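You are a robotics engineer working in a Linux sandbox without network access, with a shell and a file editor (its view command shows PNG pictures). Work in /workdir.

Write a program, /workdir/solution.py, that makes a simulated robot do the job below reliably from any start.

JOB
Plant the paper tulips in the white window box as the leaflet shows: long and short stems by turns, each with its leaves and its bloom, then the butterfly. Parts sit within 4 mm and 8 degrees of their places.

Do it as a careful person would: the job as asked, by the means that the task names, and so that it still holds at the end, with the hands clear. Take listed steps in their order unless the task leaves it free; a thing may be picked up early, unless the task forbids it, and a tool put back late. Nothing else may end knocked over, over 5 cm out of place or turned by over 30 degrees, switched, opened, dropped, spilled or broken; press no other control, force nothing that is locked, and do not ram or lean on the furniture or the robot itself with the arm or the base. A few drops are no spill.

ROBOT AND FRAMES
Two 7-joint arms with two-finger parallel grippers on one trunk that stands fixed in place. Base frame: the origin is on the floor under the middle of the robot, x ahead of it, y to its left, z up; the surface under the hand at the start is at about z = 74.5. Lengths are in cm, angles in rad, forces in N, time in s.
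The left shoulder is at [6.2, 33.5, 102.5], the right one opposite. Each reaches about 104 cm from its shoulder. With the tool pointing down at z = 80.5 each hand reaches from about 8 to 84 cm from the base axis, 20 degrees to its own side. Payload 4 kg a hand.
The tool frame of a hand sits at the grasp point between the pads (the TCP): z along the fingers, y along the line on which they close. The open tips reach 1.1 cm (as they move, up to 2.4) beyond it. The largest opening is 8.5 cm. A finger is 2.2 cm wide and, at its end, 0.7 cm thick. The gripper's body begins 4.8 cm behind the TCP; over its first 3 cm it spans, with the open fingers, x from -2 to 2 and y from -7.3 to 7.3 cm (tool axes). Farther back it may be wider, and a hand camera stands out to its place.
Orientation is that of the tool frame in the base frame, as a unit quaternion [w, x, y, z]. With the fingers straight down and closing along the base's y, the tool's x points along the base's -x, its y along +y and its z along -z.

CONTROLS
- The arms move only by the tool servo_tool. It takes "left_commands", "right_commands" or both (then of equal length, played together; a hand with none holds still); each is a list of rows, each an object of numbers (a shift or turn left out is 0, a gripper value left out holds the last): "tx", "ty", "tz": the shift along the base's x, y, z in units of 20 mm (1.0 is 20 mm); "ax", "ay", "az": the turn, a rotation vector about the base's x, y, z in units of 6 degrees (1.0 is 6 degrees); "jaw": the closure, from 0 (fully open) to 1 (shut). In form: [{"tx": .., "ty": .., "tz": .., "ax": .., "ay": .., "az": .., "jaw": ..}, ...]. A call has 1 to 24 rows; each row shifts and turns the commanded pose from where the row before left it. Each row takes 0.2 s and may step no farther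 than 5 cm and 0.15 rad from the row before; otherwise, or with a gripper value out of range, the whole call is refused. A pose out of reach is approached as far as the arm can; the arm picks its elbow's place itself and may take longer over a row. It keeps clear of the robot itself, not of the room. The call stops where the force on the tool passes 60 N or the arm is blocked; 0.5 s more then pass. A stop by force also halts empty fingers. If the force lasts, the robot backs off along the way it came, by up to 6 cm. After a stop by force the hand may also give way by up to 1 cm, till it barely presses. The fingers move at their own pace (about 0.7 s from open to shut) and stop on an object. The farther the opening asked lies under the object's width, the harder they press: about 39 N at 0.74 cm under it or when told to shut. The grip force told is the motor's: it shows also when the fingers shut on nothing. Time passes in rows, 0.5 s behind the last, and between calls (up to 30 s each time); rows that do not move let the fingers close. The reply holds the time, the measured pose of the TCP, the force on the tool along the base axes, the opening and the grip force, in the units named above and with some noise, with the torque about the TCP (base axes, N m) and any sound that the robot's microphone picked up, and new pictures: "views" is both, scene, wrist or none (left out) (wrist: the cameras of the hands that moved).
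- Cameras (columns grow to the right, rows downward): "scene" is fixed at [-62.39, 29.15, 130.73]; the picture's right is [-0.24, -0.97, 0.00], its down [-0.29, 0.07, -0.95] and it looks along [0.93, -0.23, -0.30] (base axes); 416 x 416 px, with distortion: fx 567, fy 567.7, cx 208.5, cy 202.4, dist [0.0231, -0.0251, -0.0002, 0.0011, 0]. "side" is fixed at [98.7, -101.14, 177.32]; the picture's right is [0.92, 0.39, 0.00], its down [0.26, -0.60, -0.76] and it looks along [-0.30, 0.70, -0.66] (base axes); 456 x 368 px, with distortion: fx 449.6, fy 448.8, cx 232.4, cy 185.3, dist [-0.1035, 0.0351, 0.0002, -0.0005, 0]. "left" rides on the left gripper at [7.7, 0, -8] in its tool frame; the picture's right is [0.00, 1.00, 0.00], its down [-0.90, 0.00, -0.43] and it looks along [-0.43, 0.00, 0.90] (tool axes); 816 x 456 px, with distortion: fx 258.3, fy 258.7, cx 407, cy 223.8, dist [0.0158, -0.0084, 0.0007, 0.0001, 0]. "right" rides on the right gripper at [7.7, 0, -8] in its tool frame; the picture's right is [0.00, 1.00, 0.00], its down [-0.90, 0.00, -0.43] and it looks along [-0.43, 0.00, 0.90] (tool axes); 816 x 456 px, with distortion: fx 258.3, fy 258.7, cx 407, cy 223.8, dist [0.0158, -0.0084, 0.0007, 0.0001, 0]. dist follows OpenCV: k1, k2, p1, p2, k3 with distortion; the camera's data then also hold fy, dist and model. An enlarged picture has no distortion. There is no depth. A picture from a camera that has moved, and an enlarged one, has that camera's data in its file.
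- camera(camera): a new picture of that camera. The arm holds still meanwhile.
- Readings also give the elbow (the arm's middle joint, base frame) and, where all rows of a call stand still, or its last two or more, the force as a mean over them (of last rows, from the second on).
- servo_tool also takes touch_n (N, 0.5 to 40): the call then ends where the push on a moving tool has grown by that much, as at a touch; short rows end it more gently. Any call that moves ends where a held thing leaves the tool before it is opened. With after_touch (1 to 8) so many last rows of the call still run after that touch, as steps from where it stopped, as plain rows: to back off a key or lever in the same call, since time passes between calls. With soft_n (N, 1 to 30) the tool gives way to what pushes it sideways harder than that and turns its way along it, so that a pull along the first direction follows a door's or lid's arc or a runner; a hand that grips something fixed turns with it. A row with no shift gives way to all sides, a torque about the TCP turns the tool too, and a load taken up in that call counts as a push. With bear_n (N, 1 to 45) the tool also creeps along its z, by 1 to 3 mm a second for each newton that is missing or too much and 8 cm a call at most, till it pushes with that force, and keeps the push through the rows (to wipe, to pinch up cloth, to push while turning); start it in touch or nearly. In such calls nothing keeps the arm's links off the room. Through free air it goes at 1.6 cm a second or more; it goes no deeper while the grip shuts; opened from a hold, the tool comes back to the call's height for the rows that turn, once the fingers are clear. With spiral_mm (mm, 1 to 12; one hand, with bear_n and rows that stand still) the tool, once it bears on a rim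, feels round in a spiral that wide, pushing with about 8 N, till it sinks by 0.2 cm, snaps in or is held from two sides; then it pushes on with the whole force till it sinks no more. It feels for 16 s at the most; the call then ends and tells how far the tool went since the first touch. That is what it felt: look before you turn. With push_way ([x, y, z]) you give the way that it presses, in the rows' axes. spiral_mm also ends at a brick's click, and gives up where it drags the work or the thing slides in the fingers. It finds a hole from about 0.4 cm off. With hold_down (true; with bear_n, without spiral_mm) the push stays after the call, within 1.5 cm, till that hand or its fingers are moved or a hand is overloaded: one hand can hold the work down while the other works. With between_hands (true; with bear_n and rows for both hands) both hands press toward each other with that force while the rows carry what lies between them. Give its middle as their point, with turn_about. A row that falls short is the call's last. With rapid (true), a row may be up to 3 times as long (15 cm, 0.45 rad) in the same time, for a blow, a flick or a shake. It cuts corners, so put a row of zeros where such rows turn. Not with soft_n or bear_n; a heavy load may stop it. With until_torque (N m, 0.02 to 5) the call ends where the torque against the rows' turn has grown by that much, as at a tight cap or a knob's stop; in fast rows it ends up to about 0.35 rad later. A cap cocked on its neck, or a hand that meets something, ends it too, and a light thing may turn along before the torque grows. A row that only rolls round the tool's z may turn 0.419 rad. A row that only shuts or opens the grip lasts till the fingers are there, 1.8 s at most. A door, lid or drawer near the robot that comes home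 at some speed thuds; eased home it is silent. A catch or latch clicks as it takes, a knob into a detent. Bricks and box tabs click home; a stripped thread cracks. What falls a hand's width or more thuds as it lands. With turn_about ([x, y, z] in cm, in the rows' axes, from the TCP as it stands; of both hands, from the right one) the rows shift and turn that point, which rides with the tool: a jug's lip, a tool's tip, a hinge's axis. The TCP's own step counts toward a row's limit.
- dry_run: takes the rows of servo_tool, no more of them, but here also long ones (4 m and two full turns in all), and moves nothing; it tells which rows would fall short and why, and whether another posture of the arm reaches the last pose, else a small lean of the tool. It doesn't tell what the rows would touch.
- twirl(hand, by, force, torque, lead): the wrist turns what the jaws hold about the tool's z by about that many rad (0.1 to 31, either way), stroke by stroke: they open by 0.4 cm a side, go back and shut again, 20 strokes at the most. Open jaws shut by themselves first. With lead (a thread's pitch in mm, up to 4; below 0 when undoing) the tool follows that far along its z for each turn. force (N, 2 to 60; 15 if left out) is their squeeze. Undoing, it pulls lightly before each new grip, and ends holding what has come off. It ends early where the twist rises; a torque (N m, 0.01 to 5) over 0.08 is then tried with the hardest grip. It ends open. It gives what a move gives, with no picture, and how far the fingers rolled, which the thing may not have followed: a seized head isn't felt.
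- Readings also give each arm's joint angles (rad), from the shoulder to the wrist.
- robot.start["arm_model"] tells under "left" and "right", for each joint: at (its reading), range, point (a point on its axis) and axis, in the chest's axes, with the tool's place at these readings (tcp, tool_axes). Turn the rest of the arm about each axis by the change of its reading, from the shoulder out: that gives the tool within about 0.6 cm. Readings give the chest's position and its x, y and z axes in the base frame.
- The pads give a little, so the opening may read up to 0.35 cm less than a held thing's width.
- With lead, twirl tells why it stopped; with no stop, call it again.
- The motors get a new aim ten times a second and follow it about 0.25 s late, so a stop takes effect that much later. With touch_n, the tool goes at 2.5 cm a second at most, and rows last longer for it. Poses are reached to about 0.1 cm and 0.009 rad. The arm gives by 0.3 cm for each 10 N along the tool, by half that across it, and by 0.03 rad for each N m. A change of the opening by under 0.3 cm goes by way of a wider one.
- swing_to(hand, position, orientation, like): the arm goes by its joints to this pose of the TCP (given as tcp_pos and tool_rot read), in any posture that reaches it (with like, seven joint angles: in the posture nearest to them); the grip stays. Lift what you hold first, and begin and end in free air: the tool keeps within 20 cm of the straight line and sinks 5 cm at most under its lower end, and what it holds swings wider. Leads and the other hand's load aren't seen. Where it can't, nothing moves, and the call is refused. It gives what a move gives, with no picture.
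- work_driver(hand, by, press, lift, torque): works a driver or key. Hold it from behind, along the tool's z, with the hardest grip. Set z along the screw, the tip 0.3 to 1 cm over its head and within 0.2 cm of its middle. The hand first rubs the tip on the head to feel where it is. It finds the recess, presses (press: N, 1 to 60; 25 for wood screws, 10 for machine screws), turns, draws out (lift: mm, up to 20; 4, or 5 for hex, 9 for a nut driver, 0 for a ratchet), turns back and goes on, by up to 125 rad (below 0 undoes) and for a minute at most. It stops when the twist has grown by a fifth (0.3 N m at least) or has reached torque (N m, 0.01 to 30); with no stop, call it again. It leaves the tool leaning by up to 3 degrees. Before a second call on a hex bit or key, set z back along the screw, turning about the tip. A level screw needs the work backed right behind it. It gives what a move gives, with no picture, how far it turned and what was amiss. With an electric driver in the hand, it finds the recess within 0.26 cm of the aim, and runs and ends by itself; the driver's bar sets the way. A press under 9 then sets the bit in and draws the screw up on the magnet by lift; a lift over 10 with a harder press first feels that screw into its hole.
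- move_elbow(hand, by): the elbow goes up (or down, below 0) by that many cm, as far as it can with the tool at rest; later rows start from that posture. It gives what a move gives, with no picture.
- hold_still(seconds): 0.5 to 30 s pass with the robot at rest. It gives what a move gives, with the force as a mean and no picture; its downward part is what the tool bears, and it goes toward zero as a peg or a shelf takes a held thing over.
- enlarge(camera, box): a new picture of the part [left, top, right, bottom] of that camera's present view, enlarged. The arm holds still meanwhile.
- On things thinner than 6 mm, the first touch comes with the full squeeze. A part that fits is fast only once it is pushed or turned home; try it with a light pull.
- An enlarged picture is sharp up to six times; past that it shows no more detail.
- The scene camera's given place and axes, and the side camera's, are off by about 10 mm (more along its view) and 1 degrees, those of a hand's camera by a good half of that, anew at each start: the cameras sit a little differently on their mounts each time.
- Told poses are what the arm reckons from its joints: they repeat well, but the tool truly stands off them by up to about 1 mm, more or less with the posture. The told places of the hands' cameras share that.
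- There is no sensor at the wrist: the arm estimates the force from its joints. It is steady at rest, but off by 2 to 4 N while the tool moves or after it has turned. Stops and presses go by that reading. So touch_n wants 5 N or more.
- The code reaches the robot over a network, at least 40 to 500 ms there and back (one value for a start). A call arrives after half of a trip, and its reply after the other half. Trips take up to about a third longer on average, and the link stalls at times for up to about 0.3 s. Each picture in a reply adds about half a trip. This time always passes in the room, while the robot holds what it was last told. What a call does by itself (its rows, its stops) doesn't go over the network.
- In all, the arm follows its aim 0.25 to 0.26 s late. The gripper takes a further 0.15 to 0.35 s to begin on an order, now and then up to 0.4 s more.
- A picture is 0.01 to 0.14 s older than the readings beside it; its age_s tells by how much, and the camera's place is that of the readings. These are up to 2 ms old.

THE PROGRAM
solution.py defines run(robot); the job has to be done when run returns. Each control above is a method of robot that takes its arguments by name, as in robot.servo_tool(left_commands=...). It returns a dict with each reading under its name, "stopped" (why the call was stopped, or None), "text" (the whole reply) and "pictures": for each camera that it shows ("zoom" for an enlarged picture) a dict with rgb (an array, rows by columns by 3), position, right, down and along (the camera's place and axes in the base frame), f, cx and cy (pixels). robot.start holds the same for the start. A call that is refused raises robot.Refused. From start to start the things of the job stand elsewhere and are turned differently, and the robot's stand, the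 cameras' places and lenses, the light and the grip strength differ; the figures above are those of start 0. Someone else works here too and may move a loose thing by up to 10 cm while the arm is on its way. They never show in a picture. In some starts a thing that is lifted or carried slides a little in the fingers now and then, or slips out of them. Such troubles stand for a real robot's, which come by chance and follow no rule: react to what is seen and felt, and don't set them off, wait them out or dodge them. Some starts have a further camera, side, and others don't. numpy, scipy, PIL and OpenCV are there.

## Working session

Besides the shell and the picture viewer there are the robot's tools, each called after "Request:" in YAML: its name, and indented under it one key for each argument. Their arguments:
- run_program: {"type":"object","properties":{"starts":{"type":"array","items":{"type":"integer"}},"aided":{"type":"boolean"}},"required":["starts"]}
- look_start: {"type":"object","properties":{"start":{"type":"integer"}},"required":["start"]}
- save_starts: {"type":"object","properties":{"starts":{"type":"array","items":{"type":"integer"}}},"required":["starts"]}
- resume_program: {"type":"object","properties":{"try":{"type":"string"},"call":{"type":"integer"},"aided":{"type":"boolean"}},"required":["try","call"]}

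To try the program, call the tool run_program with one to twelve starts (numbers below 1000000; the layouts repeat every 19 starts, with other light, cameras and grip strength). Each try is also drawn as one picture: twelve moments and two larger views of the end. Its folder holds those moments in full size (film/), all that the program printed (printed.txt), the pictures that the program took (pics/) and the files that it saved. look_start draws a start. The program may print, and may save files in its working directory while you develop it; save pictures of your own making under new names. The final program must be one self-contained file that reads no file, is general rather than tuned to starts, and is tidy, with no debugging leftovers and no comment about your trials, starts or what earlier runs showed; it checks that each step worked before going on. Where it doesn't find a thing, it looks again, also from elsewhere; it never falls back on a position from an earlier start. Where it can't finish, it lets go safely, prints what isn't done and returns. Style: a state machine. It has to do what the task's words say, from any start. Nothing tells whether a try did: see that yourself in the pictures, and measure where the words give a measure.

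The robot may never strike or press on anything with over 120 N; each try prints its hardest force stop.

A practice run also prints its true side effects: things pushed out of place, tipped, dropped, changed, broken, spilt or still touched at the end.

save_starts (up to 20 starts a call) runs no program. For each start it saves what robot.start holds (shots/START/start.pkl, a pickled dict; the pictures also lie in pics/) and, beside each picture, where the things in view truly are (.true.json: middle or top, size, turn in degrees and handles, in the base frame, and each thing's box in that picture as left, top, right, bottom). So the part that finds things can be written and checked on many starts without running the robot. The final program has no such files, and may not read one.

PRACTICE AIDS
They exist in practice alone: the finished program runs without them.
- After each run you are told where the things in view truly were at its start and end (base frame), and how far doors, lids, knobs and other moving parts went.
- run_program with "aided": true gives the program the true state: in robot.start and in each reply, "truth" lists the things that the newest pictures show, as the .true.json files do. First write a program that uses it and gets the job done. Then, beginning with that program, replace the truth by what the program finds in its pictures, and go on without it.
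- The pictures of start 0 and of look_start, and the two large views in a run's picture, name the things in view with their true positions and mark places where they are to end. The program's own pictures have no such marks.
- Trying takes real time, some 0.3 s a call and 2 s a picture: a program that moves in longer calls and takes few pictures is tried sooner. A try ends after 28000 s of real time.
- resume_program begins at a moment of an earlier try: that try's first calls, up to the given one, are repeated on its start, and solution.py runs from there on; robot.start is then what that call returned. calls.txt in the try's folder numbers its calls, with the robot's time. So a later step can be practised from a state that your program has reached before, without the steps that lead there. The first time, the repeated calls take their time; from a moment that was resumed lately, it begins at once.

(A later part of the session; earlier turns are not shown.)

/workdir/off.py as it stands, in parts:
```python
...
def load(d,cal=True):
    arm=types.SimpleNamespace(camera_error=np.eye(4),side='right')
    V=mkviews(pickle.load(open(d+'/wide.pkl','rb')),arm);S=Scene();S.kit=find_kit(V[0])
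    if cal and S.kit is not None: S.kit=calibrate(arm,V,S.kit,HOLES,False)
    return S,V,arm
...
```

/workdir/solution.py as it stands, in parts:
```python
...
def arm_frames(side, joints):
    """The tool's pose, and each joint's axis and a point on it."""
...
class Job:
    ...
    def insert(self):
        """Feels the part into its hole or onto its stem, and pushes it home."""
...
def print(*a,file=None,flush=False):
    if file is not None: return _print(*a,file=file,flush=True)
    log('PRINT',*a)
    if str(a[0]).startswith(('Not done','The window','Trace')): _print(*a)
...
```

```bash
cd /workdir && grep -n "left the tool\|slipped out" runs/01[2-6]_*/log.txt | grep -v PRINT | cut -c1-200; cat > t52.py <<'E'
import pickle,glob,numpy as np,sys
sys.path.insert(0,'.')
import solution as S
np.set_printoptions(precision=2,suppress=True,linewidth=200)
for d in sorted(glob.glob('runs/017_*')):
    ev=pickle.load(open(d+'/ev.pkl','rb'))
    sw=[e for e in ev if e[0]=='swing']
    print(d,len(sw),sum(not e[5] for e in sw),'held',sum(e[6] is not None for e in sw),sum(e[6] is not None and not e[5] for e in sw))
    last=None
    for e in sw:
        _,n,side,j0,like,ok,hold,w=e
        like=np.array(like)
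        if ok and hold is None: continue
        key=tuple(np.round(np.r_[j0,like],1))
        if key==last: continue
        last=key
        T=np.array([S.arm_frames(side,j)[0] for j in np.linspace(j0,like,21)])
        P=T[:,:3,3]
        dev=S.cKDTree(np.linspace(P[0],P[-1],50)).query(P)[0].max()
        print('  ',n,side[0],'OK ' if ok else 'REF','held' if hold is not None else '    ',P[0].round(),P[-1].round(),'dev %.0f sink %.1f'%(dev,min(P[0,2],P[-1,2])-P[:,2].min()),'dq',(like-j0).round(1))
E
OMP_NUM_THREADS=1 python t52.py | head -130
```

```text
runs/013_start7/log.txt:56:   stop 137 the held thing left the tool; the comman [ 73.05 -25.27  99.21] [ 1.6  1.3 -2.1]
runs/013_start7/log.txt:58:136 273s bring SETBACK stopped on the way (stopped in row 15 (right hand): the held thing left the tool; the commanded pose is now the measured one)
runs/013_start8/log.txt:117:   stop 282 the held thing left the tool; the comman [ 85.14 -63.42  76.92] [ 1.5  1.8 -1.6]
runs/013_start8/log.txt:138:   stop 341 the held thing left the tool; the comman [ 86.77 -64.74  75.8 ] [ 1.3 -1.7  1.9]
runs/013_start8/log.txt:144:   stop 357 the held thing left the tool; the comman [ 87.71 -65.56  76.45] [ 0.1 -0.2  0.4]
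runs/013_start8/log.txt:150:   stop 373 the held thing left the tool; the comman [ 88.1  -65.92  75.82] [-0.6 -1.7  0.4]
runs/013_start8/log.txt:230:   stop 560 the held thing left the tool; the comman [ 40.59 -15.8   85.18] [-0.3 -0.1  0. ]
runs/013_start8/log.txt:233:562 1288s aim SETBACK the butterfly has slipped out
runs/014_start11/log.txt:152:   stop 382 the held thing left the tool; the comman [ 35.32 -10.86  83.08] [ 0.9 -0.4  1.6]
runs/014_start4/log.txt:224:   stop 563 the held thing left the tool; the comman [62.28 20.86 88.9 ] [ 2.2 -1.2 -1.9]
runs/016_start5/log.txt:88:   stop 229 the held thing left the tool; the comman [ 72.04   0.28 132.52] [ 3.3 -0.3 -0.5]
runs/016_start5/log.txt:90:216 535s bring SETBACK stopped on the way (stopped (right hand): the held thing left the tool; the commanded pose is now the measured one)
runs/016_start5/log.txt:203:   stop 521 the held thing left the tool; the comman [63.07 -8.71 99.34] [-0.8  2.8  1.3]
runs/016_start5/log.txt:205:520 1267s bring SETBACK stopped on the way (stopped in row 14 (right hand): the held thing left the tool; the commanded pose is now the measured one)
runs/016_start7/log.txt:35:   stop 99 the held thing left the tool; the comman [46.18 -6.91 92.71] [ 0.8 -1.2  0.1]
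runs/017_start1 49 9 held 17 9
   288 r OK  held [ 62.  -5. 108.] [ 76. -11. 102.] dev 1 sink 0.0 dq [-0.3 -0.1 -0.3  0.7  0.4 -1.1 -1. ]
   289 r OK  held [ 76. -11. 102.] [ 66.  -1. 108.] dev 2 sink 0.0 dq [-0.3 -0.2 -0.3  0.7  0.4 -1.1 -1. ]
   404 r REF held [ 65. -12.  98.] [ 68. -18.  98.] dev 7 sink 6.9 dq [-0.9  0.4 -1.  -0.2 -0.3  0.2  4.3]
   407 r REF held [ 65. -12. 102.] [ 68. -18. 102.] dev 7 sink 6.7 dq [-0.9  0.3 -1.  -0.1 -0.3  0.1  4.3]
   409 r REF held [ 65. -12. 106.] [ 68. -18. 106.] dev 6 sink 6.4 dq [-0.8  0.3 -1.   0.  -0.3  0.   4.3]
   411 r REF held [ 63. -12. 115.] [ 68. -18. 115.] dev 5 sink 5.2 dq [-0.7  0.2 -1.   0.2 -0.3 -0.2  4.2]
   412 r OK  held [ 63. -12. 115.] [ 90. -33. 121.] dev 3 sink 0.8 dq [-0.2  0.1 -0.2  0.1  0.7 -0.9  0.3]
   413 r OK  held [ 90. -33. 121.] [100. -36. 138.] dev 4 sink 0.0 dq [-0.2  0.1 -0.2  0.1  0.6 -0.9  0.3]
   414 r REF held [100. -36. 138.] [ 94. -20. 134.] dev 4 sink 0.0 dq [-0.2  0.1 -0.2  0.1  0.7 -1.   0.2]
   415 r OK  held [100. -36. 138.] [ 92. -36. 105.] dev 7 sink 0.0 dq [-0.2  0.1 -0.3  0.  -0.8  0.9  1.8]
   416 r OK  held [ 92. -36. 105.] [ 68. -18. 116.] dev 7 sink 2.3 dq [-0.2  0.1 -0.3  0.  -0.8  0.9  1.8]
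   591 r OK  held [ 61.  -9. 105.] [ 98. -27. 111.] dev 5 sink 2.3 dq [-0.2  0.1  0.2  0.1  0.5  1.2 -0.3]
   592 r REF held [ 98. -27. 111.] [103. -27. 124.] dev 4 sink 0.0 dq [-0.2  0.1  0.2  0.   0.5  1.2 -0.3]
   593 r REF held [ 98. -27. 111.] [102. -27. 129.] dev 5 sink 0.0 dq [-0.2  0.1  0.2 -0.   0.5  1.2 -0.4]
   595 r OK  held [ 98. -27. 115.] [104. -33. 134.] dev 3 sink 0.0 dq [-0.1  0.   0.2  0.   0.3  0.8 -0.3]
   596 r REF held [104. -33. 134.] [ 96. -25. 134.] dev 4 sink 0.0 dq [-0.1  0.   0.1 -0.   0.4  0.8 -0.3]
runs/017_start17 46 10 held 11 5
   66 r OK  held [ 53.  14. 100.] [ 82.  -7. 120.] dev 8 sink 0.5 dq [ 0.1 -0.   0.5 -0.   1.1 -0.  -1.3]
   67 r OK  held [ 82.  -7. 120.] [ 73.   7. 146.] dev 7 sink 0.0 dq [ 0.1  0.   0.5 -0.   1.2 -0.  -1.3]
   68 r OK  held [ 73.   7. 146.] [ 61.  25. 123.] dev 7 sink 0.0 dq [ 0.1 -0.   0.5 -0.   1.1 -0.  -1.3]
   69 r OK  held [ 61.  25. 123.] [68. -6. 99.] dev 8 sink 0.0 dq [ 0.1 -0.   0.6 -0.   1.1 -0.  -1.3]
   91 r OK  held [ 46.   7. 115.] [ 69. -14. 115.] dev 3 sink 0.3 dq [-1.   0.2 -0.6 -0.6  0.  -0.2  0.1]
   113 r OK  held [ 43.   4. 112.] [ 57.  -2. 112.] dev 1 sink 0.0 dq [-0.3  0.3  0.2 -0.5 -0.2 -0.2  0.3]
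   447 l REF      [ 40.  15. 104.] [ 32.  -1. 105.] dev 2 sink 0.0 dq [ 0.3 -0.7 -0.1 -0.5  0.2  0.4 -1.8]
   450 l REF      [ 40.  15. 108.] [ 32.  -1. 109.] dev 2 sink 0.0 dq [ 0.2 -0.7 -0.1 -0.5  0.2  0.4 -1.7]
   452 l REF      [ 40.  16. 112.] [ 32.  -1. 113.] dev 2 sink 0.0 dq [ 0.1 -0.7 -0.2 -0.5  0.2  0.4 -1.6]
   454 l REF      [ 40.  15. 117.] [ 32.  -1. 117.] dev 2 sink 0.0 dq [ 0.1 -0.6 -0.2 -0.4  0.2  0.3 -1.6]
   498 l REF held [46. 19. 92.] [46.  9. 91.] dev 5 sink 3.9 dq [-0.6  0.6 -0.6  0.2 -0.6 -0.3  3.6]
   499 l REF held [46. 19. 92.] [46.  9. 92.] dev 7 sink 6.6 dq [-0.7  0.8 -0.8  0.2 -0.3 -0.4  3.2]
   500 l REF held [46. 19. 92.] [46.  9. 92.] dev 4 sink 2.9 dq [-0.5  0.5 -0.3  0.2 -0.9 -0.1  3.8]
   503 l REF held [46. 19. 96.] [46.  9. 96.] dev 7 sink 6.8 dq [-0.7  0.7 -0.9  0.2 -0.3 -0.5  3.2]
runs/017_start18 43 2 held 9 1
   140 r REF      [ 35. -29. 112.] [ 34. -13. 104.] dev 3 sink 0.0 dq [-0.1 -0.7 -0.9  0.   0.3 -0.3 -2. ]
   193 r OK  held [ 48. -43. 109.] [ 42.  -2. 109.] dev 4 sink 4.0 dq [ 1.2 -0.  -0.5  0.1  1.2 -0.2  3.3]
   333 r OK  held [ 33.   0. 104.] [ 36. -24.  97.] dev 3 sink 0.0 dq [-0.5  0.1  0.4 -0.  -0.6  0.3  0.1]
   334 r OK  held [ 36. -24.  97.] [ 35. -37. 104.] dev 2 sink 0.0 dq [-0.7  0.2  0.2 -0.  -0.5  0.3 -0. ]
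   494 r OK  held [32. -8. 97.] [ 44. -22. 118.] dev 3 sink 0.0 dq [-0.3 -1.1  0.4  0.6 -0.1 -1.  -0.3]
   495 r REF held [ 44. -22. 118.] [ 64. -12. 140.] dev 4 sink 0.0 dq [-0.2  0.2 -0.  -0.2  0.8 -1.   0.1]
   496 r OK  held [ 44. -22. 118.] [ 54. -21. 120.] dev 2 sink 0.2 dq [ 0.2  0.2 -0.   0.   0.7 -0.  -0.7]
   497 r OK  held [ 54. -21. 120.] [ 60.  -5. 122.] dev 2 sink 0.0 dq [ 0.2  0.2  0.1  0.   0.7 -0.  -0.7]
   498 r OK  held [ 60.  -5. 122.] [ 53. -39. 107.] dev 7 sink 0.0 dq [-0.4  0.2  0.2 -0.4 -1.1  0.5 -0.6]
   499 r OK  held [ 53. -39. 107.] [ 46. -32. 103.] dev 5 sink 1.7 dq [-0.4  0.2  0.2 -0.4 -1.1  0.5 -0.6]
runs/017_start2 64 2 held 4 0
   256 r OK  held [ 43.  10. 106.] [ 75. -12. 102.] dev 3 sink 0.0 dq [-0.7 -0.2 -0.4  0.6  0.5 -1.1 -0.7]
   257 r OK  held [ 75. -12. 102.] [ 72. -17. 105.] dev 6 sink 0.0 dq [-0.7 -0.2 -0.4  0.6  0.5 -1.1 -0.7]
   409 r REF      [ 51. -11. 121.] [ 47.  -3. 108.] dev 4 sink 0.0 dq [-0.4 -0.7 -0.6  0.2  0.2 -0.4 -1.1]
   410 r REF      [ 51. -11. 121.] [ 47.  -3. 117.] dev 3 sink 0.0 dq [-0.3 -0.6 -0.5  0.   0.3 -0.1 -1.1]
   456 r OK  held [63. -8. 92.] [42. -2. 84.] dev 3 sink 0.0 dq [ 0.4  0.1 -0.3 -0.3  1.   0.1 -0.5]
   457 r OK  held [42. -2. 84.] [44. 10. 93.] dev 1 sink 0.0 dq [ 0.4  0.1 -0.3 -0.3  1.   0.1 -0.5]
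runs/017_start3 114 32 held 44 32
   69 r OK  held [66. 12. 99.] [ 64. -13.  99.] dev 3 sink 0.4 dq [-0.8 -0.3 -0.4  0.9  0.1  0.3  0. ]
   91 r OK  held [ 54.  11. 118.] [ 60.  -5. 122.] dev 3 sink 0.0 dq [ 0.  -0.5  1.   0.9 -0.5  0.7 -0.4]
   92 r OK  held [ 60.  -5. 122.] [ 78.  -5. 149.] dev 4 sink 0.0 dq [-0.1  0.1  0.2 -0.1  0.7  0.9 -0.6]
   93 r REF held [ 78.  -5. 149.] [ 75.   2. 141.] dev 5 sink 0.0 dq [-0.2  0.1  0.1 -0.1  0.8  0.9 -0.6]
   94 r REF held [ 78.  -5. 149.] [ 75.   2. 141.] dev 5 sink 0.0 dq [-0.2  0.1  0.1 -0.1  0.8  0.9 -0.6]
   95 r REF held [ 78.  -5. 149.] [ 63.   7. 139.] dev 7 sink 0.0 dq [-0.2 -0.1 -0.1  0.1  1.   1.  -0.2]
   97 r REF held [ 78.  -5. 149.] [ 69.  11. 147.] dev 3 sink 0.0 dq [ 0.  -0.  -0.1  0.   0.8  0.4 -0.3]
   99 r REF held [ 78.  -5. 149.] [ 75.   3. 141.] dev 6 sink 0.0 dq [-0.1  0.1  0.1 -0.1  0.8  0.9 -0.8]
   101 r REF held [ 78.  -5. 149.] [ 63.   7. 139.] dev 7 sink 0.0 dq [-0.2 -0.1 -0.1  0.1  1.   1.  -0.2]
   103 r REF held [ 78.  -5. 149.] [ 69.  11. 147.] dev 3 sink 0.0 dq [ 0.  -0.  -0.1  0.   0.8  0.4 -0.3]
   105 r REF held [ 78.  -5. 149.] [ 76.   2. 142.] dev 6 sink 0.0 dq [-0.2  0.1  0.1 -0.2  0.8  1.  -0.5]
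   107 r REF held [ 78.  -5. 149.] [ 63.   7. 139.] dev 7 sink 0.0 dq [-0.2 -0.1 -0.1  0.1  1.   1.  -0.2]
   109 r REF held [ 78.  -5. 149.] [ 69.  11. 147.] dev 3 sink 0.0 dq [ 0.  -0.  -0.1  0.   0.8  0.4 -0.3]
   134 r OK  held [ 48.  13. 108.] [ 59.  -7. 112.] dev 1 sink 0.0 dq [-0.3 -0.2  0.7  0.1 -0.6  0.  -5.7]
   210 r OK  held [ 57. -44. 112.] [ 59. -32. 104.] dev 1 sink 0.0 dq [ 0.4 -0.2 -0.3  0.4  0.8 -0.5  1.6]
   211 r OK  held [ 59. -32. 104.] [ 61.  -7. 112.] dev 2 sink 0.0 dq [ 0.3 -0.2 -0.4  0.4  0.8 -0.5  1.6]
   371 r REF held [ 58.  -6. 112.] [ 85.  -2. 132.] dev 6 sink 0.0 dq [ 0.1 -0.   0.2 -0.   0.7  1.   0.8]
   374 r REF held [ 54.  -7. 116.] [ 81.  -3. 136.] dev 6 sink 0.0 dq [ 0.1 -0.   0.2  0.   0.7  1.   0.8]
   376 r REF held [ 52.  -8. 118.] [ 80.  -4. 137.] dev 6 sink 0.0 dq [ 0.1 -0.   0.2 -0.   0.7  1.   0.8]
   377 r OK  held [ 52.  -8. 118.] [ 60.  -5. 122.] dev 3 sink 0.2 dq [ 0.4 -0.3  0.7  0.5  0.   0.8  0.4]
   378 r OK  held [ 60.  -5. 122.] [ 67.  15. 152.] dev 8 sink 0.0 dq [ 0.   0.1  0.  -0.2  0.9  1.   0.9]
   379 r REF held [ 67.  16. 152.] [ 48.  30. 138.] dev 7 sink 0.0 dq [ 0.   0.1 -0.  -0.2  0.9  1.   0.9]
   380 r REF held [ 67.  16. 152.] [ 57.  14. 138.] dev 4 sink 0.0 dq [-0.2 -0.1 -0.   0.1  0.9  0.9  0.6]
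   381 r REF held [ 67.  16. 152.] [ 48.  30. 137.] dev 8 sink 0.0 dq [ 0.   0.1 -0.  -0.2  0.9  1.   0.9]
   383 r REF held [ 67.  16. 152.] [ 67.   5. 167.] dev 5 sink 0.0 dq [ 0.1  0.1  0.2 -0.1  1.1 -0.5 -0.3]
   385 r REF held [ 67.  16. 152.] [ 57.  14. 138.] dev 4 sink 0.0 dq [-0.2 -0.1 -0.   0.1  0.9  0.9  0.6]
   387 r REF held [ 67.  16. 152.] [ 69.   9. 137.] dev 2 sink 0.0 dq [-0.4  0.1 -0.  -0.2  0.9  1.   1. ]
   389 r OK  held [ 67.  16. 152.] [ 80. -23. 132.] dev 6 sink 0.0 dq [-0.4  0.1 -0.2 -0.2 -0.6 -0.9 -0.6]
   390 r OK  held [ 80. -23. 133.] [ 60. -35. 117.] dev 5 sink 0.0 dq [-0.4  0.1 -0.2 -0.2 -0.6 -0.9 -0.6]
   637 l OK  held [57. 17. 88.] [53. 11. 88.] dev 1 sink 0.9 dq [-0.3  0.1 -0.   0.3 -0.6 -0.2  1.5]
   638 l OK  held [53. 11. 88.] [57. 15. 88.] dev 1 sink 0.0 dq [-0.2  0.1 -0.   0.3 -0.6 -0.3  1.5]
runs/017_start6 73 2 held 7 2
   313 r OK  held [ 82. -42. 103.] [ 91. -44. 102.] dev 4 sink 1.1 dq [-0.2 -0.1 -0.   0.7  0.6  0.8  0.2]
   314 r REF held [ 91. -44. 102.] [ 74. -16. 103.] dev 4 sink 0.0 dq [-0.2 -0.1 -0.1  0.7  0.7  0.8  0.2]
   316 r OK  held [ 91. -44. 102.] [ 89. -28. 104.] dev 2 sink 0.0 dq [ 0.1 -0.2  0.3  0.4  0.1  0.7  0.2]
   317 r OK  held [ 89. -28. 104.] [ 74. -16. 103.] dev 2 sink 0.0 dq [ 0.1 -0.2  0.3  0.4  0.   0.7  0.3]
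   471 r OK  held [ 49.  -6. 109.] [ 65.  -8. 101.] dev 1 sink 0.0 dq [-0.6 -0.1 -0.4  0.5  0.2 -1.  -0.6]
   472 r OK  held [ 65.  -8. 101.] [ 64.  -3. 109.] dev 2 sink 0.0 dq [-0.6 -0.1 -0.5  0.5  0.2 -1.  -0.6]
```

View /workdir/runs/017_start3/film.png

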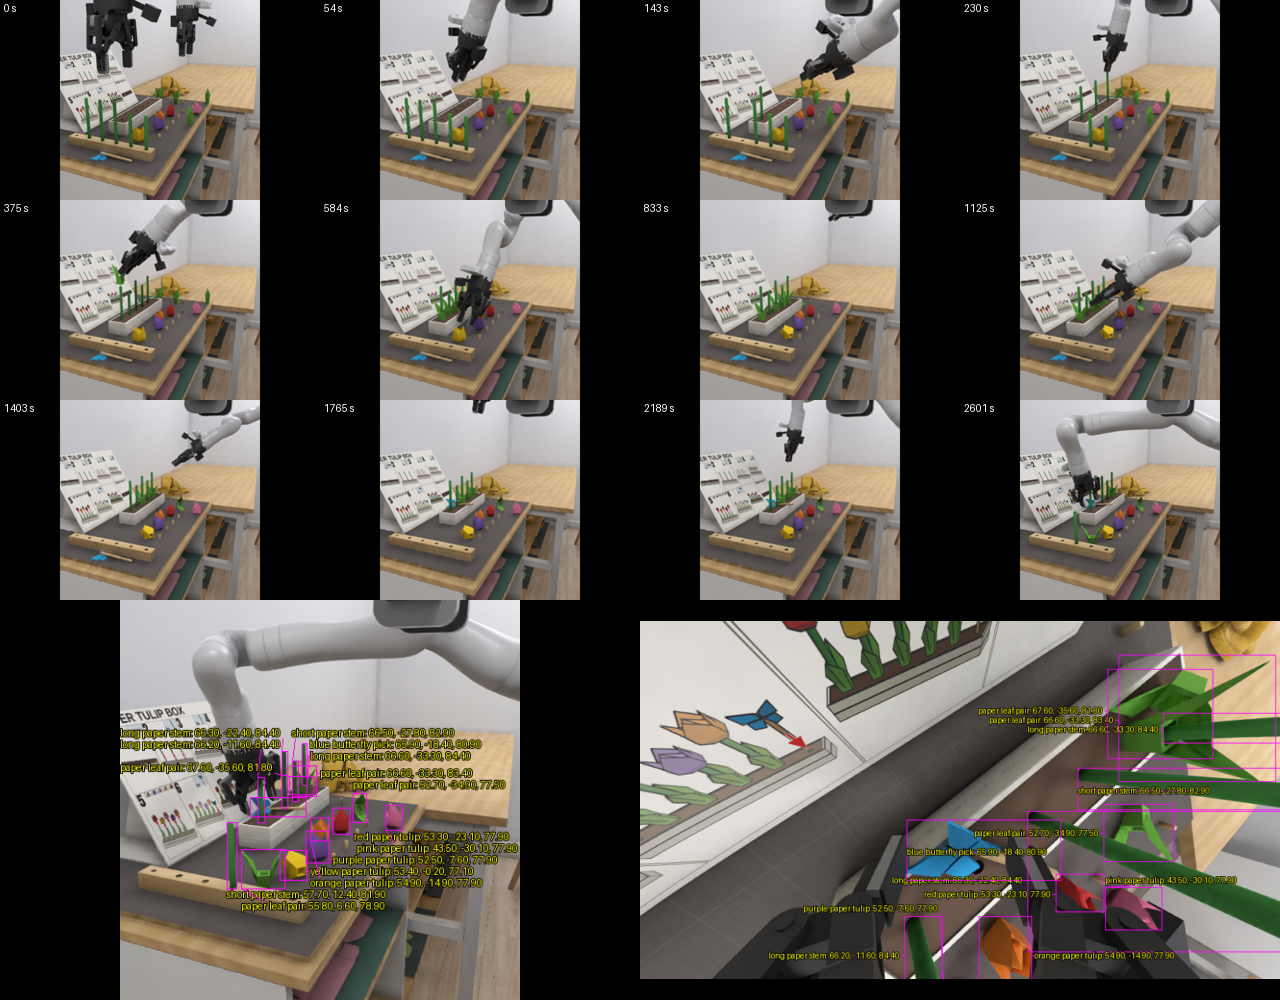

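```bash
cd /workdir && cat > t53.py <<'E'
import pickle,glob,numpy as np,sys
np.set_printoptions(precision=1,suppress=True,linewidth=200)
d=sys.argv[1];a,b=map(int,sys.argv[2:4]);pat=sys.argv[4] if len(sys.argv)>4 else ''
ev=pickle.load(open(d+'/ev.pkl','rb'))
last={}
for e in ev:
    if e[0]=='move' and a<=e[1]<=b and 'M' in sys.argv[5:]: print('     move',e[1],e[2][0],np.array(e[3]),np.array(e[4]),e[5])
    if e[0]=='view' and e[-1]:
        T=e[-1]; T=T.get('things') if isinstance(T,dict) else T
        for t in T:
            k=t.get('id',t.get('body',t['name']))
            v=np.r_[t['centre'],t.get('yaw',0),t.get('tilt',0)]
            if k in last and (np.abs(v-last[k])>[.3,.3,.3,8,5]).any() and a<=e[1]<=b and pat in t['name']: print(e[1],k,last[k],'->',v)
            last[k]=v
print(T[0])
E
python t53.py runs/017_start3 300 520 | tail -60
```

```text
500 paper leaf pair [ 65.  -11.6  83.4 -87.    0. ] -> [ 52.7 -34.9  77.5  32.   70. ]
500 short paper stem [ 65.3 -17.   82.9 -76.    0. ] -> [ 66.2 -16.9  82.9 -77.    0. ]
500 paper leaf pair [ 52.7 -34.9  77.5  32.   70. ] -> [ 66.6 -33.3  83.4  90.    0. ]
500 long paper stem [  66.6  -33.4   84.4 -122.     0. ] -> [ 66.  -11.4  84.4 -50.    0. ]
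500 paper leaf pair [ 66.6 -33.3  83.4  90.    0. ] -> [ 66.4 -27.9  83.4  87.    0. ]
500 short paper stem [ 66.2 -16.9  82.9 -77.    0. ] -> [ 66.5 -27.9  82.9 -77.    0. ]
500 paper leaf pair [ 66.4 -27.9  83.4  87.    0. ] -> [  88.2   26.7    1.2 -171.    85. ]
500 long paper stem [ 66.  -11.4  84.4 -50.    0. ] -> [ 66.3 -22.4  84.4 -84.    0. ]
500 paper leaf pair [  88.2   26.7    1.2 -171.    85. ] -> [ 66.3 -22.4  83.4 -89.    0. ]
504 long paper stem [ 66.3 -22.4  84.4 -84.    0. ] -> [  66.6  -33.4   84.4 -122.     0. ]
504 paper leaf pair [ 66.3 -22.4  83.4 -89.    0. ] -> [ 52.7 -34.9  77.5  32.   70. ]
504 short paper stem [ 66.5 -27.9  82.9 -77.    0. ] -> [ 66.2 -16.9  82.9 -77.    0. ]
504 paper leaf pair [ 52.7 -34.9  77.5  32.   70. ] -> [ 66.6 -33.3  83.4  90.    0. ]
504 long paper stem [  66.6  -33.4   84.4 -122.     0. ] -> [ 66.  -11.4  84.4 -50.    0. ]
504 paper leaf pair [ 66.6 -33.3  83.4  90.    0. ] -> [ 66.4 -27.9  83.4  87.    0. ]
504 short paper stem [ 66.2 -16.9  82.9 -77.    0. ] -> [ 66.5 -27.9  82.9 -77.    0. ]
504 paper leaf pair [ 66.4 -27.9  83.4  87.    0. ] -> [  88.2   26.7    1.2 -171.    85. ]
504 long paper stem [ 66.  -11.4  84.4 -50.    0. ] -> [ 66.3 -22.4  84.4 -84.    0. ]
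504 paper leaf pair [  88.2   26.7    1.2 -171.    85. ] -> [ 66.3 -22.4  83.4 -89.    0. ]
509 long paper stem [ 66.3 -22.4  84.4 -84.    0. ] -> [  66.6  -33.4   84.4 -122.     0. ]
509 paper leaf pair [ 66.3 -22.4  83.4 -89.    0. ] -> [ 52.7 -34.9  77.5  32.   70. ]
509 short paper stem [ 66.5 -27.9  82.9 -77.    0. ] -> [ 66.2 -16.9  82.9 -77.    0. ]
509 paper leaf pair [ 52.7 -34.9  77.5  32.   70. ] -> [ 66.6 -33.3  83.4  90.    0. ]
509 long paper stem [  66.6  -33.4   84.4 -122.     0. ] -> [ 66.  -11.4  84.4 -50.    0. ]
509 paper leaf pair [ 66.6 -33.3  83.4  90.    0. ] -> [ 66.4 -27.9  83.4  87.    0. ]
509 short paper stem [ 66.2 -16.9  82.9 -77.    0. ] -> [ 66.5 -27.9  82.9 -77.    0. ]
509 paper leaf pair [ 66.4 -27.9  83.4  87.    0. ] -> [  88.2   26.7    1.2 -171.    85. ]
509 long paper stem [ 66.  -11.4  84.4 -50.    0. ] -> [ 66.3 -22.4  84.4 -84.    0. ]
509 paper leaf pair [  88.2   26.7    1.2 -171.    85. ] -> [ 66.3 -22.4  83.4 -89.    0. ]
512 long paper stem [ 66.3 -22.4  84.4 -84.    0. ] -> [  66.6  -33.4   84.4 -122.     0. ]
512 paper leaf pair [ 66.3 -22.4  83.4 -89.    0. ] -> [ 52.7 -34.9  77.5  32.   70. ]
512 short paper stem [ 66.5 -27.9  82.9 -77.    0. ] -> [ 66.2 -16.9  82.9 -77.    0. ]
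512 paper leaf pair [ 52.7 -34.9  77.5  32.   70. ] -> [ 66.6 -33.3  83.4  90.    0. ]
512 long paper stem [  66.6  -33.4   84.4 -122.     0. ] -> [ 66.  -11.4  84.4 -50.    0. ]
512 paper leaf pair [ 66.6 -33.3  83.4  90.    0. ] -> [ 66.4 -27.9  83.4  87.    0. ]
512 short paper stem [ 66.2 -16.9  82.9 -77.    0. ] -> [ 66.5 -27.9  82.9 -77.    0. ]
512 paper leaf pair [ 66.4 -27.9  83.4  87.    0. ] -> [  88.2   26.7    1.2 -171.    85. ]
512 long paper stem [ 66.  -11.4  84.4 -50.    0. ] -> [ 66.3 -22.4  84.4 -84.    0. ]
512 paper leaf pair [  88.2   26.7    1.2 -171.    85. ] -> [ 66.3 -22.4  83.4 -89.    0. ]
514 long paper stem [ 66.3 -22.4  84.4 -84.    0. ] -> [  66.6  -33.4   84.4 -122.     0. ]
514 paper leaf pair [ 66.3 -22.4  83.4 -89.    0. ] -> [ 52.7 -34.9  77.5  32.   70. ]
514 short paper stem [ 66.5 -27.9  82.9 -77.    0. ] -> [ 66.2 -16.9  82.9 -77.    0. ]
514 paper leaf pair [ 52.7 -34.9  77.5  32.   70. ] -> [ 66.6 -33.3  83.4  90.    0. ]
514 long paper stem [  66.6  -33.4   84.4 -122.     0. ] -> [ 66.  -11.4  84.4 -50.    0. ]
514 paper leaf pair [ 66.6 -33.3  83.4  90.    0. ] -> [ 66.4 -27.9  83.4  87.    0. ]
514 short paper stem [ 66.2 -16.9  82.9 -77.    0. ] -> [ 66.5 -27.9  82.9 -77.    0. ]
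514 paper leaf pair [ 66.4 -27.9  83.4  87.    0. ] -> [  88.2   26.7    1.2 -171.    85. ]
514 long paper stem [ 66.  -11.4  84.4 -50.    0. ] -> [ 66.3 -22.4  84.4 -84.    0. ]
514 paper leaf pair [  88.2   26.7    1.2 -171.    85. ] -> [ 66.3 -22.4  83.4 -89.    0. ]
518 long paper stem [ 66.3 -22.4  84.4 -84.    0. ] -> [  66.6  -33.4   84.4 -122.     0. ]
518 paper leaf pair [ 66.3 -22.4  83.4 -89.    0. ] -> [ 52.7 -34.9  77.5  32.   70. ]
518 short paper stem [ 66.5 -27.9  82.9 -77.    0. ] -> [ 66.2 -16.9  82.9 -77.    0. ]
518 paper leaf pair [ 52.7 -34.9  77.5  32.   70. ] -> [ 66.6 -33.3  83.4  90.    0. ]
518 long paper stem [  66.6  -33.4   84.4 -122.     0. ] -> [ 66.  -11.4  84.4 -50.    0. ]
518 paper leaf pair [ 66.6 -33.3  83.4  90.    0. ] -> [ 66.4 -27.9  83.4  87.    0. ]
518 short paper stem [ 66.2 -16.9  82.9 -77.    0. ] -> [ 66.5 -27.9  82.9 -77.    0. ]
518 paper leaf pair [ 66.4 -27.9  83.4  87.    0. ] -> [  88.2   26.7    1.2 -171.    85. ]
518 long paper stem [ 66.  -11.4  84.4 -50.    0. ] -> [ 66.3 -22.4  84.4 -84.    0. ]
518 paper leaf pair [  88.2   26.7    1.2 -171.    85. ] -> [ 66.3 -22.4  83.4 -89.    0. ]
{'name': 'long paper stem', 'centre': [66.6, -33.3, 84.4], 'size': [1.0, 1.0, 16.0], 'yaw': -122.0, 'tilt': 0, 'foot_top_z': [76.4, 92.4]}
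```

```bash
cd /workdir && cat > t53.py <<'E'
import pickle,glob,numpy as np,sys
np.set_printoptions(precision=1,suppress=True,linewidth=200)
d=sys.argv[1];a,b=map(int,sys.argv[2:4])
ev=pickle.load(open(d+'/ev.pkl','rb'))
last=[]
for e in ev:
    if e[0]=='move' and a<=e[1]<=b and 'M' in sys.argv[4:]: print('     move',e[1],e[2][0],np.array(e[3]),np.array(e[4]),e[5])
    if e[0]=='view' and e[-1]:
        T=e[-1]; T=T.get('things') if isinstance(T,dict) else T
        cur=[(t['name'],np.r_[t['centre'],t.get('yaw',0),t.get('tilt',0)]) for t in T]
        for k,v in cur:
            same=[w for n,w in last if n==k]
            if same and a<=e[1]<=b and not any((np.abs(v-w)<=[.3,.3,.3,6,5]).all() for w in same): print(e[1],k,min(same,key=lambda w:np.abs(w-v)[:3].sum()),'->',v)
        last=cur+[(n,w) for n,w in last if sum(k==n for k,_ in cur)<{'long paper stem':3,'short paper stem':2,'paper leaf pair':5}.get(n,1) and not any(k==n and np.abs(v-w)[:3].max()<1 for k,v in cur)]
E
python t53.py runs/017_start3 300 495 | cut -c1-150| tail -70
```

```text
302 yellow paper tulip [ 54.6   3.8  77.9 155.    1. ] -> [ 54.6   3.8  79.9 155.    1. ]
311 paper leaf pair [64.3 -7.  83.4 91.   0. ] -> [ 64.2  -7.   83.4 137.    0. ]
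311 yellow paper tulip [ 54.6   3.8  79.9 155.    1. ] -> [53.4 -0.2 77.1 49.  87. ]
311 paper leaf pair [64.3 -1.6 83.4 88.   0. ] -> [64.2 -1.5 83.4 72.   0. ]
335 paper leaf pair [64.2 -1.4 83.4 71.   0. ] -> [64.2 -1.4 97.4 71.   0. ]
338 paper leaf pair [64.2 -1.4 97.4 71.   0. ] -> [64.2 -1.4 97.2 90.   0. ]
345 paper leaf pair [ 64.2  -7.   83.4 137.    0. ] -> [64.1 -1.5 83.4 90.   0. ]
369 paper leaf pair [ 64.2  -7.   83.4 137.    0. ] -> [ 64.2  -7.1  94.4 137.    0. ]
400 paper leaf pair [ 64.2 -23.5  83.4  89.    0. ] -> [ 64.8 -35.4  77.3  92.   79. ]
424 long paper stem [  64.2  -23.5   84.4 -123.     0. ] -> [  65.6  -22.5   84.4 -121.     0. ]
424 paper leaf pair [ 64.8 -35.4  77.3  92.   79. ] -> [ 64.1 -34.8  81.7  32.   73. ]
424 short paper stem [ 64.2  -7.   82.9 -77.    0. ] -> [ 64.7  -6.   82.9 -74.    0. ]
424 paper leaf pair [ 64.2 -23.5  83.4  89.    0. ] -> [ 65.6 -22.5  83.4  92.    0. ]
424 long paper stem [  64.2   -1.5   84.4 -104.     0. ] -> [  64.5   -0.6   84.4 -101.     0. ]
424 paper leaf pair [ 64.2 -18.1  83.4  88.    0. ] -> [ 65.2 -17.   83.4  91.    0. ]
424 short paper stem [ 64.2 -18.1  82.9 -79.    2. ] -> [ 65.3 -17.   82.9 -76.    0. ]
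424 paper leaf pair [64.1 -1.5 83.4 90.   0. ] -> [64.4 -0.6 83.4 93.   0. ]
424 long paper stem [ 64.2 -12.5  84.4 -87.    0. ] -> [ 65.  -11.5  84.4 -84.    0. ]
424 paper leaf pair [ 64.2 -12.5  83.4 -90.    0. ] -> [ 65.  -11.6  83.4 -87.    0. ]
430 paper leaf pair [ 64.1 -34.8  81.7  32.   73. ] -> [ 52.7 -34.9  77.5  32.   70. ]
491 paper leaf pair [64.4 -0.6 83.4 92.   1. ] -> [64.4 -0.6 85.4 92.   1. ]
```

```bash
cd /workdir && cat src/e_view.py src/f_box.py
```

```text
# ---------------------------------------------------------------------------------------------
# Pictures

# The ranges of hue in degrees and of saturation: in plain light, and where the picture glares.
COLOURS = {
    "red": ((-8, 11, 0.5, 1), (-6, 11, 0.42, 1)),
    "orange": ((11, 33, 0.55, 1), (11, 42, 0.48, 1)),
    "yellow": ((35, 65, 0.58, 1), (42, 65, 0.38, 1)),
    "green": ((70, 150, 0.25, 1), (70, 150, 0.2, 1)),
    "blue": ((170, 228, 0.2, 1), (170, 228, 0.15, 1)),
    "purple": ((245, 295, 0.25, 1), (245, 293, 0.15, 1)),
    "pink": ((300, 352, 0.22, 1), (293, 350, 0.09, 1)),
    "wood": ((25, 50, 0.22, 0.62), (25, 62, 0.15, 0.5)),
}


class View:
    """One picture of a hand camera."""

    def __init__(self, picture, arm):
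        self.rgb, self.arm, self.opening = picture["rgb"], arm, arm.width
        self.focal, self.centre = picture["f"], np.array([picture["cx"], picture["cy"]])
        self.told = frame(picture["position"], picture["down"], picture["along"])
        self.size = np.array(self.rgb.shape[1::-1])

    @property
    def tool(self):
        return self.told @ inverse(CAMERA_MOUNT)

    @property
    def camera(self):
        return self.told @ self.arm.camera_error

    @property
    def eye(self):
        return self.camera[:3, 3]

    def project(self, points, camera=None):
        """The pixels and depths of points."""
        local = carry(inverse(self.camera if camera is None else camera), points)
        depth = np.maximum(local[..., 2], 0.5)
        return self.centre + self.focal * local[..., :2] / depth[..., None], depth

    def contains(self, pixels, border=0):
        return ((pixels >= border) & (pixels <= self.size - 1 - border)).all(-1)

    def on_level(self, pixels, height):
        """The points at this height that show at these pixels."""
        rays = np.c_[(pixels - self.centre) / self.focal, np.ones(len(pixels))] @ self.camera[:3, :3].T
        return self.eye + rays * (height - self.eye[2]) / np.minimum(rays[:, 2:], -1e-3)

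    @cached_property
    def colours(self):
        """An image with one bit for each of the colours."""
        smooth = cv2.GaussianBlur(self.rgb.astype(np.float32) / 255, (0, 0), 0.5)
        hue, saturation, value = cv2.split(cv2.cvtColor(smooth, cv2.COLOR_RGB2HSV))

        def within(first, last, palest, fullest):
            return ((hue - first) % 360 < last - first) & (saturation > palest) & (saturation <= fullest)

        masks = [np.where(value > 0.955, within(*glaring), within(*plain)) for plain, glaring in COLOURS.values()]
        tinted = (saturation * value > 0.035) & ((saturation > 0.3) | (value > 0.4))
        return np.packbits(masks, axis=0, bitorder="little")[0] * tinted

    def mask(self, colour):
        """Which pixels have this colour."""
        return self.colours & (1 << list(COLOURS).index(colour)) > 0

    def read(self, image, pixels):
        """An image's values at the nearest pixels."""
        columns, rows = np.moveaxis(np.clip(np.round(pixels), 0, self.size - 1).astype(int), -1, 0)
        return image[rows, columns]

    def shows(self, points, screens):
        """Whether points lie in the picture, with neither the hand nor a screen before them."""
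        to_tool = inverse(self.tool)
        by_hand = hand_shape(round(self.opening, 1)).hide(carry(to_tool, self.eye), carry(to_tool, points), 0.1)
        pixels, depth = self.project(points)
        return self.contains(pixels, 3) & (depth > 3) & ~by_hand & ~screens.hide(self.eye, points, 0.15)

    def hull(self, points):
        """The indices of the points that span their convex outline, in turn, and their pixels."""
        pixels = self.project(points)[0]
        order = cv2.convexHull(pixels.astype(np.float32), returnPoints=False).ravel()
        return order, pixels[order]

    def cover(self, parts):
        """The pixels that these parts cover or nearly touch."""
        image = np.zeros(self.rgb.shape[:2], np.uint8)
        for part in parts:
            if self.project(part.middle)[1] > part.shape.radius:
                for piece in part.shape.pieces:
                    cv2.fillConvexPoly(image, np.round(self.hull(carry(part.place, piece))[1]).astype(np.int32), 1)
        return cv2.dilate(image, np.ones((5, 5), np.uint8)) > 0

    def edge_offsets(self, pixels, normals, colour, reach):
        """How far along each normal the colour's nearest outer edge lies, in pixels; inf without one."""
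        steps = np.arange(-int(reach) - 2, int(reach) + 3)
        inside = self.read(self.mask(colour), pixels[:, None] + steps[:, None] * normals[:, None])
        leaving = inside[:, :-2] & ~inside[:, 1:-1] & ~inside[:, 2:]
        nearest = np.where(leaving, np.abs(steps[:-2] + 0.5), np.inf).argmin(1)
        offsets = steps[nearest] + 0.5
        span = np.linspace(-2.25, 2.25, 10) * np.clip(self.focal / 400, 1, 1.8)
        for _ in range(2):
            across = (pixels[:, None] + (offsets[:, None] + span)[..., None] * normals[:, None]).astype(np.float32)
            profile = cv2.remap(self.rgb, across[..., 0], across[..., 1], cv2.INTER_LINEAR).astype(float)
            profile -= profile[:, -1:]
            share = (profile * profile[:, :1]).sum(-1) / ((profile[:, :1] ** 2).sum(-1) + 1)
            offsets = offsets + np.clip(np.clip(share, 0, 1).sum(1) - 5, -2, 2) * (span[1] - span[0])
        return np.where(leaving.any(1) & (length(profile[:, 0]) > 12), offsets, np.inf)


# ---------------------------------------------------------------------------------------------
# Finding the window box, and calibrating a hand camera on its holes


def dark_spots(view, radius):
    """Pixels of small dark spots on a brownish ground, the plainest first."""
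    rgb = view.rgb.astype(np.float32) + 8
    shade = np.log(rgb.mean(2))
    kernel = cv2.getStructuringElement(cv2.MORPH_ELLIPSE, (2 * int(radius * 1.8) + 3,) * 2)
    depth = cv2.morphologyEx(cv2.GaussianBlur(shade, (0, 0), radius / 2), cv2.MORPH_BLACKHAT, kernel)
    around = cv2.GaussianBlur(rgb, (0, 0), 2 * radius)
    brown = (around[..., 0] > 1.1 * around[..., 2]) & (around[..., 0] > around[..., 1])
    rows, columns = np.nonzero((depth == cv2.dilate(depth, kernel)) & (depth > 0.12) & brown)
    order = np.argsort(-depth[rows, columns])[:120]
    return np.c_[columns, rows][order].astype(float)


def box_likeness(view, kit):
    """The share of a window box at this frame that shows as brown soil between white rims."""
    spots = np.array([[(x, side * y, SOIL_LEVEL) for y in (1.4, 2.8, 3.0, 3.2, 3.4, 3.6, 3.8)]
                      for x in np.arange(-1.0, 29) for side in (-1, 1)])
    seen = view.read(view.rgb, view.project(carry(kit, spots))[0]).astype(float)
    soil, rim = seen[:, 0], seen[:, 1:].min(2).max(1)
    return np.mean((soil[:, 0] > 1.1 * soil[:, 2]) & (soil[:, 0] > soil[:, 1]) & (rim > 1.5 * soil[:, 2]))


def find_kit(view):
    """The kit's frame, from a row of six dark spots in the window box; None if the view shows no such row."""
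    level = SURFACE_HEIGHT + MAT_THICKNESS + SOIL_LEVEL
    spots = view.on_level(dark_spots(view, 0.5 * view.focal / (view.eye[2] - level)), level)
    spots = spots[length(spots - view.eye) < 110]
    best, least = None, 0.35
    if len(spots) < len(HOLES):
        return None
    tree = cKDTree(spots)
    for first, last in combinations(spots, 2):
        if abs(length(last - first) / HOLES[-1, 0] - 1) < 0.12:
            if np.cross(Z, last - first) @ first < 0:
                first, last = last, first
            miss = tree.query(first + HOLES[:, :1] / HOLES[-1, 0] * (last - first))[0].max()
            if miss < least:
                kit = frame(first - SOIL_LEVEL * Z, np.cross(Z, last - first), Z)
                if box_likeness(view, kit) > 0.7:
                    best, least = kit, miss
    return best


def hole_pixel(view, hole, reach):
    """The middle of the round dark hole that shows within reach cm of its expected place, or None."""
    pixel, depth = view.project(hole)
    scale = view.focal / depth
    half = int((reach + 1.0) * scale) + 2
    if not view.contains(pixel, half):
        return None
    corner = np.round(pixel).astype(int) - half
    patch = view.rgb[corner[1]:corner[1] + 2 * half + 1, corner[0]:corner[0] + 2 * half + 1].astype(np.float32)
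    shade = cv2.GaussianBlur(patch.mean(2), (0, 0), 0.6)
    rim = carry(pose(hole), round_piece((0.5, 0)))
    spread = np.cov((view.project(rim)[0] - pixel).T, bias=True) * 2
    offsets = np.indices(shade.shape)[::-1].reshape(2, -1).T

    def radii(middle):
        away = offsets - middle
        return np.sqrt((away @ np.linalg.inv(spread) * away).sum(1)).reshape(shade.shape)

    smooth = cv2.GaussianBlur(shade, (0, 0), 0.25 * scale)
    contrast = smooth / (cv2.GaussianBlur(np.minimum(shade, np.median(shade)), (0, 0), 0.9 * scale) + 1)
    middle = offsets[np.where(length(offsets - half) < reach * scale, contrast.ravel(), 9).argmin()].astype(float)
    for _ in range(4):
        radius = radii(middle)
        ring, core = shade[(radius > 1.35) & (radius < 1.9)], shade[radius < 0.6]
        if len(core) < 3 or np.median(core) > 0.75 * np.median(ring):
            return None
        ground, dark = np.median(ring), np.median(core)
        weights = np.clip(2 * (ground - shade) / (ground - dark) - 0.5, 0, 1) * (radius < 1.45)
        middle = weights.ravel() @ offsets / weights.sum()
    fill = weights.sum() / (np.pi * np.sqrt(np.linalg.det(spread)))
    plain = np.percentile(np.abs(ring - ground), 90) < 0.6 * (ground - dark)
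    return corner + middle if plain and 0.5 < fill < 1.4 else None


def calibrate(arm, views, kit, holes, kit_is_known):
    """Fits the camera's true seat on the hand to the holes in the views. Returns the kit's frame, fitted too."""
    def unpack(values):
        place = twisted(kit, np.r_[values[6:9], 0, 0, values[9]], kit[:3, 3])
        return twisted(np.eye(4), values[:6], np.zeros(3)), place

    def misses(values):
        error, place = unpack(values)
        result = [values / np.r_[0.6, 0.6, 1.0, [0.012] * 3, kit_spread, [0.03] * 3 * len(views)]]
        for view, slack, found in zip(views, values[10:].reshape(-1, 3), sightings):
            camera = moved(view.told @ error, slack)
            result += [(view.project(carry(place, hole), camera)[0] - pixel) / 0.25 for hole, pixel in found]
        return np.concatenate(result)

    kit_spread = (0.04, 0.04, 0.04, 0.001) if kit_is_known else (3, 3, 0.06, 0.1)
    values, place = np.zeros(10 + 3 * len(views)), kit
    for reach in (2.0, 0.8, 0.4):
        pixels = [[(hole, hole_pixel(view, carry(place, hole), reach)) for hole in holes] for view in views]
        sightings = [[(hole, pixel) for hole, pixel in row if pixel is not None] for row in pixels]
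        sightings = [found if len(found) >= 3 else [] for found in sightings]
        if sum(map(bool, sightings)) < 4:
            raise Setback("too few views of the holes")
        fit = least_squares(misses, values, loss="soft_l1", f_scale=1.5)
        values = fit.x
        arm.camera_error, place = unpack(values)
    if np.median(np.abs(fit.fun[len(values):])) > 2:
        arm.camera_error = np.eye(4)
        raise Setback("the views of the holes disagree")
    arm.calibrated = True
    return kit if kit_is_known else place
```

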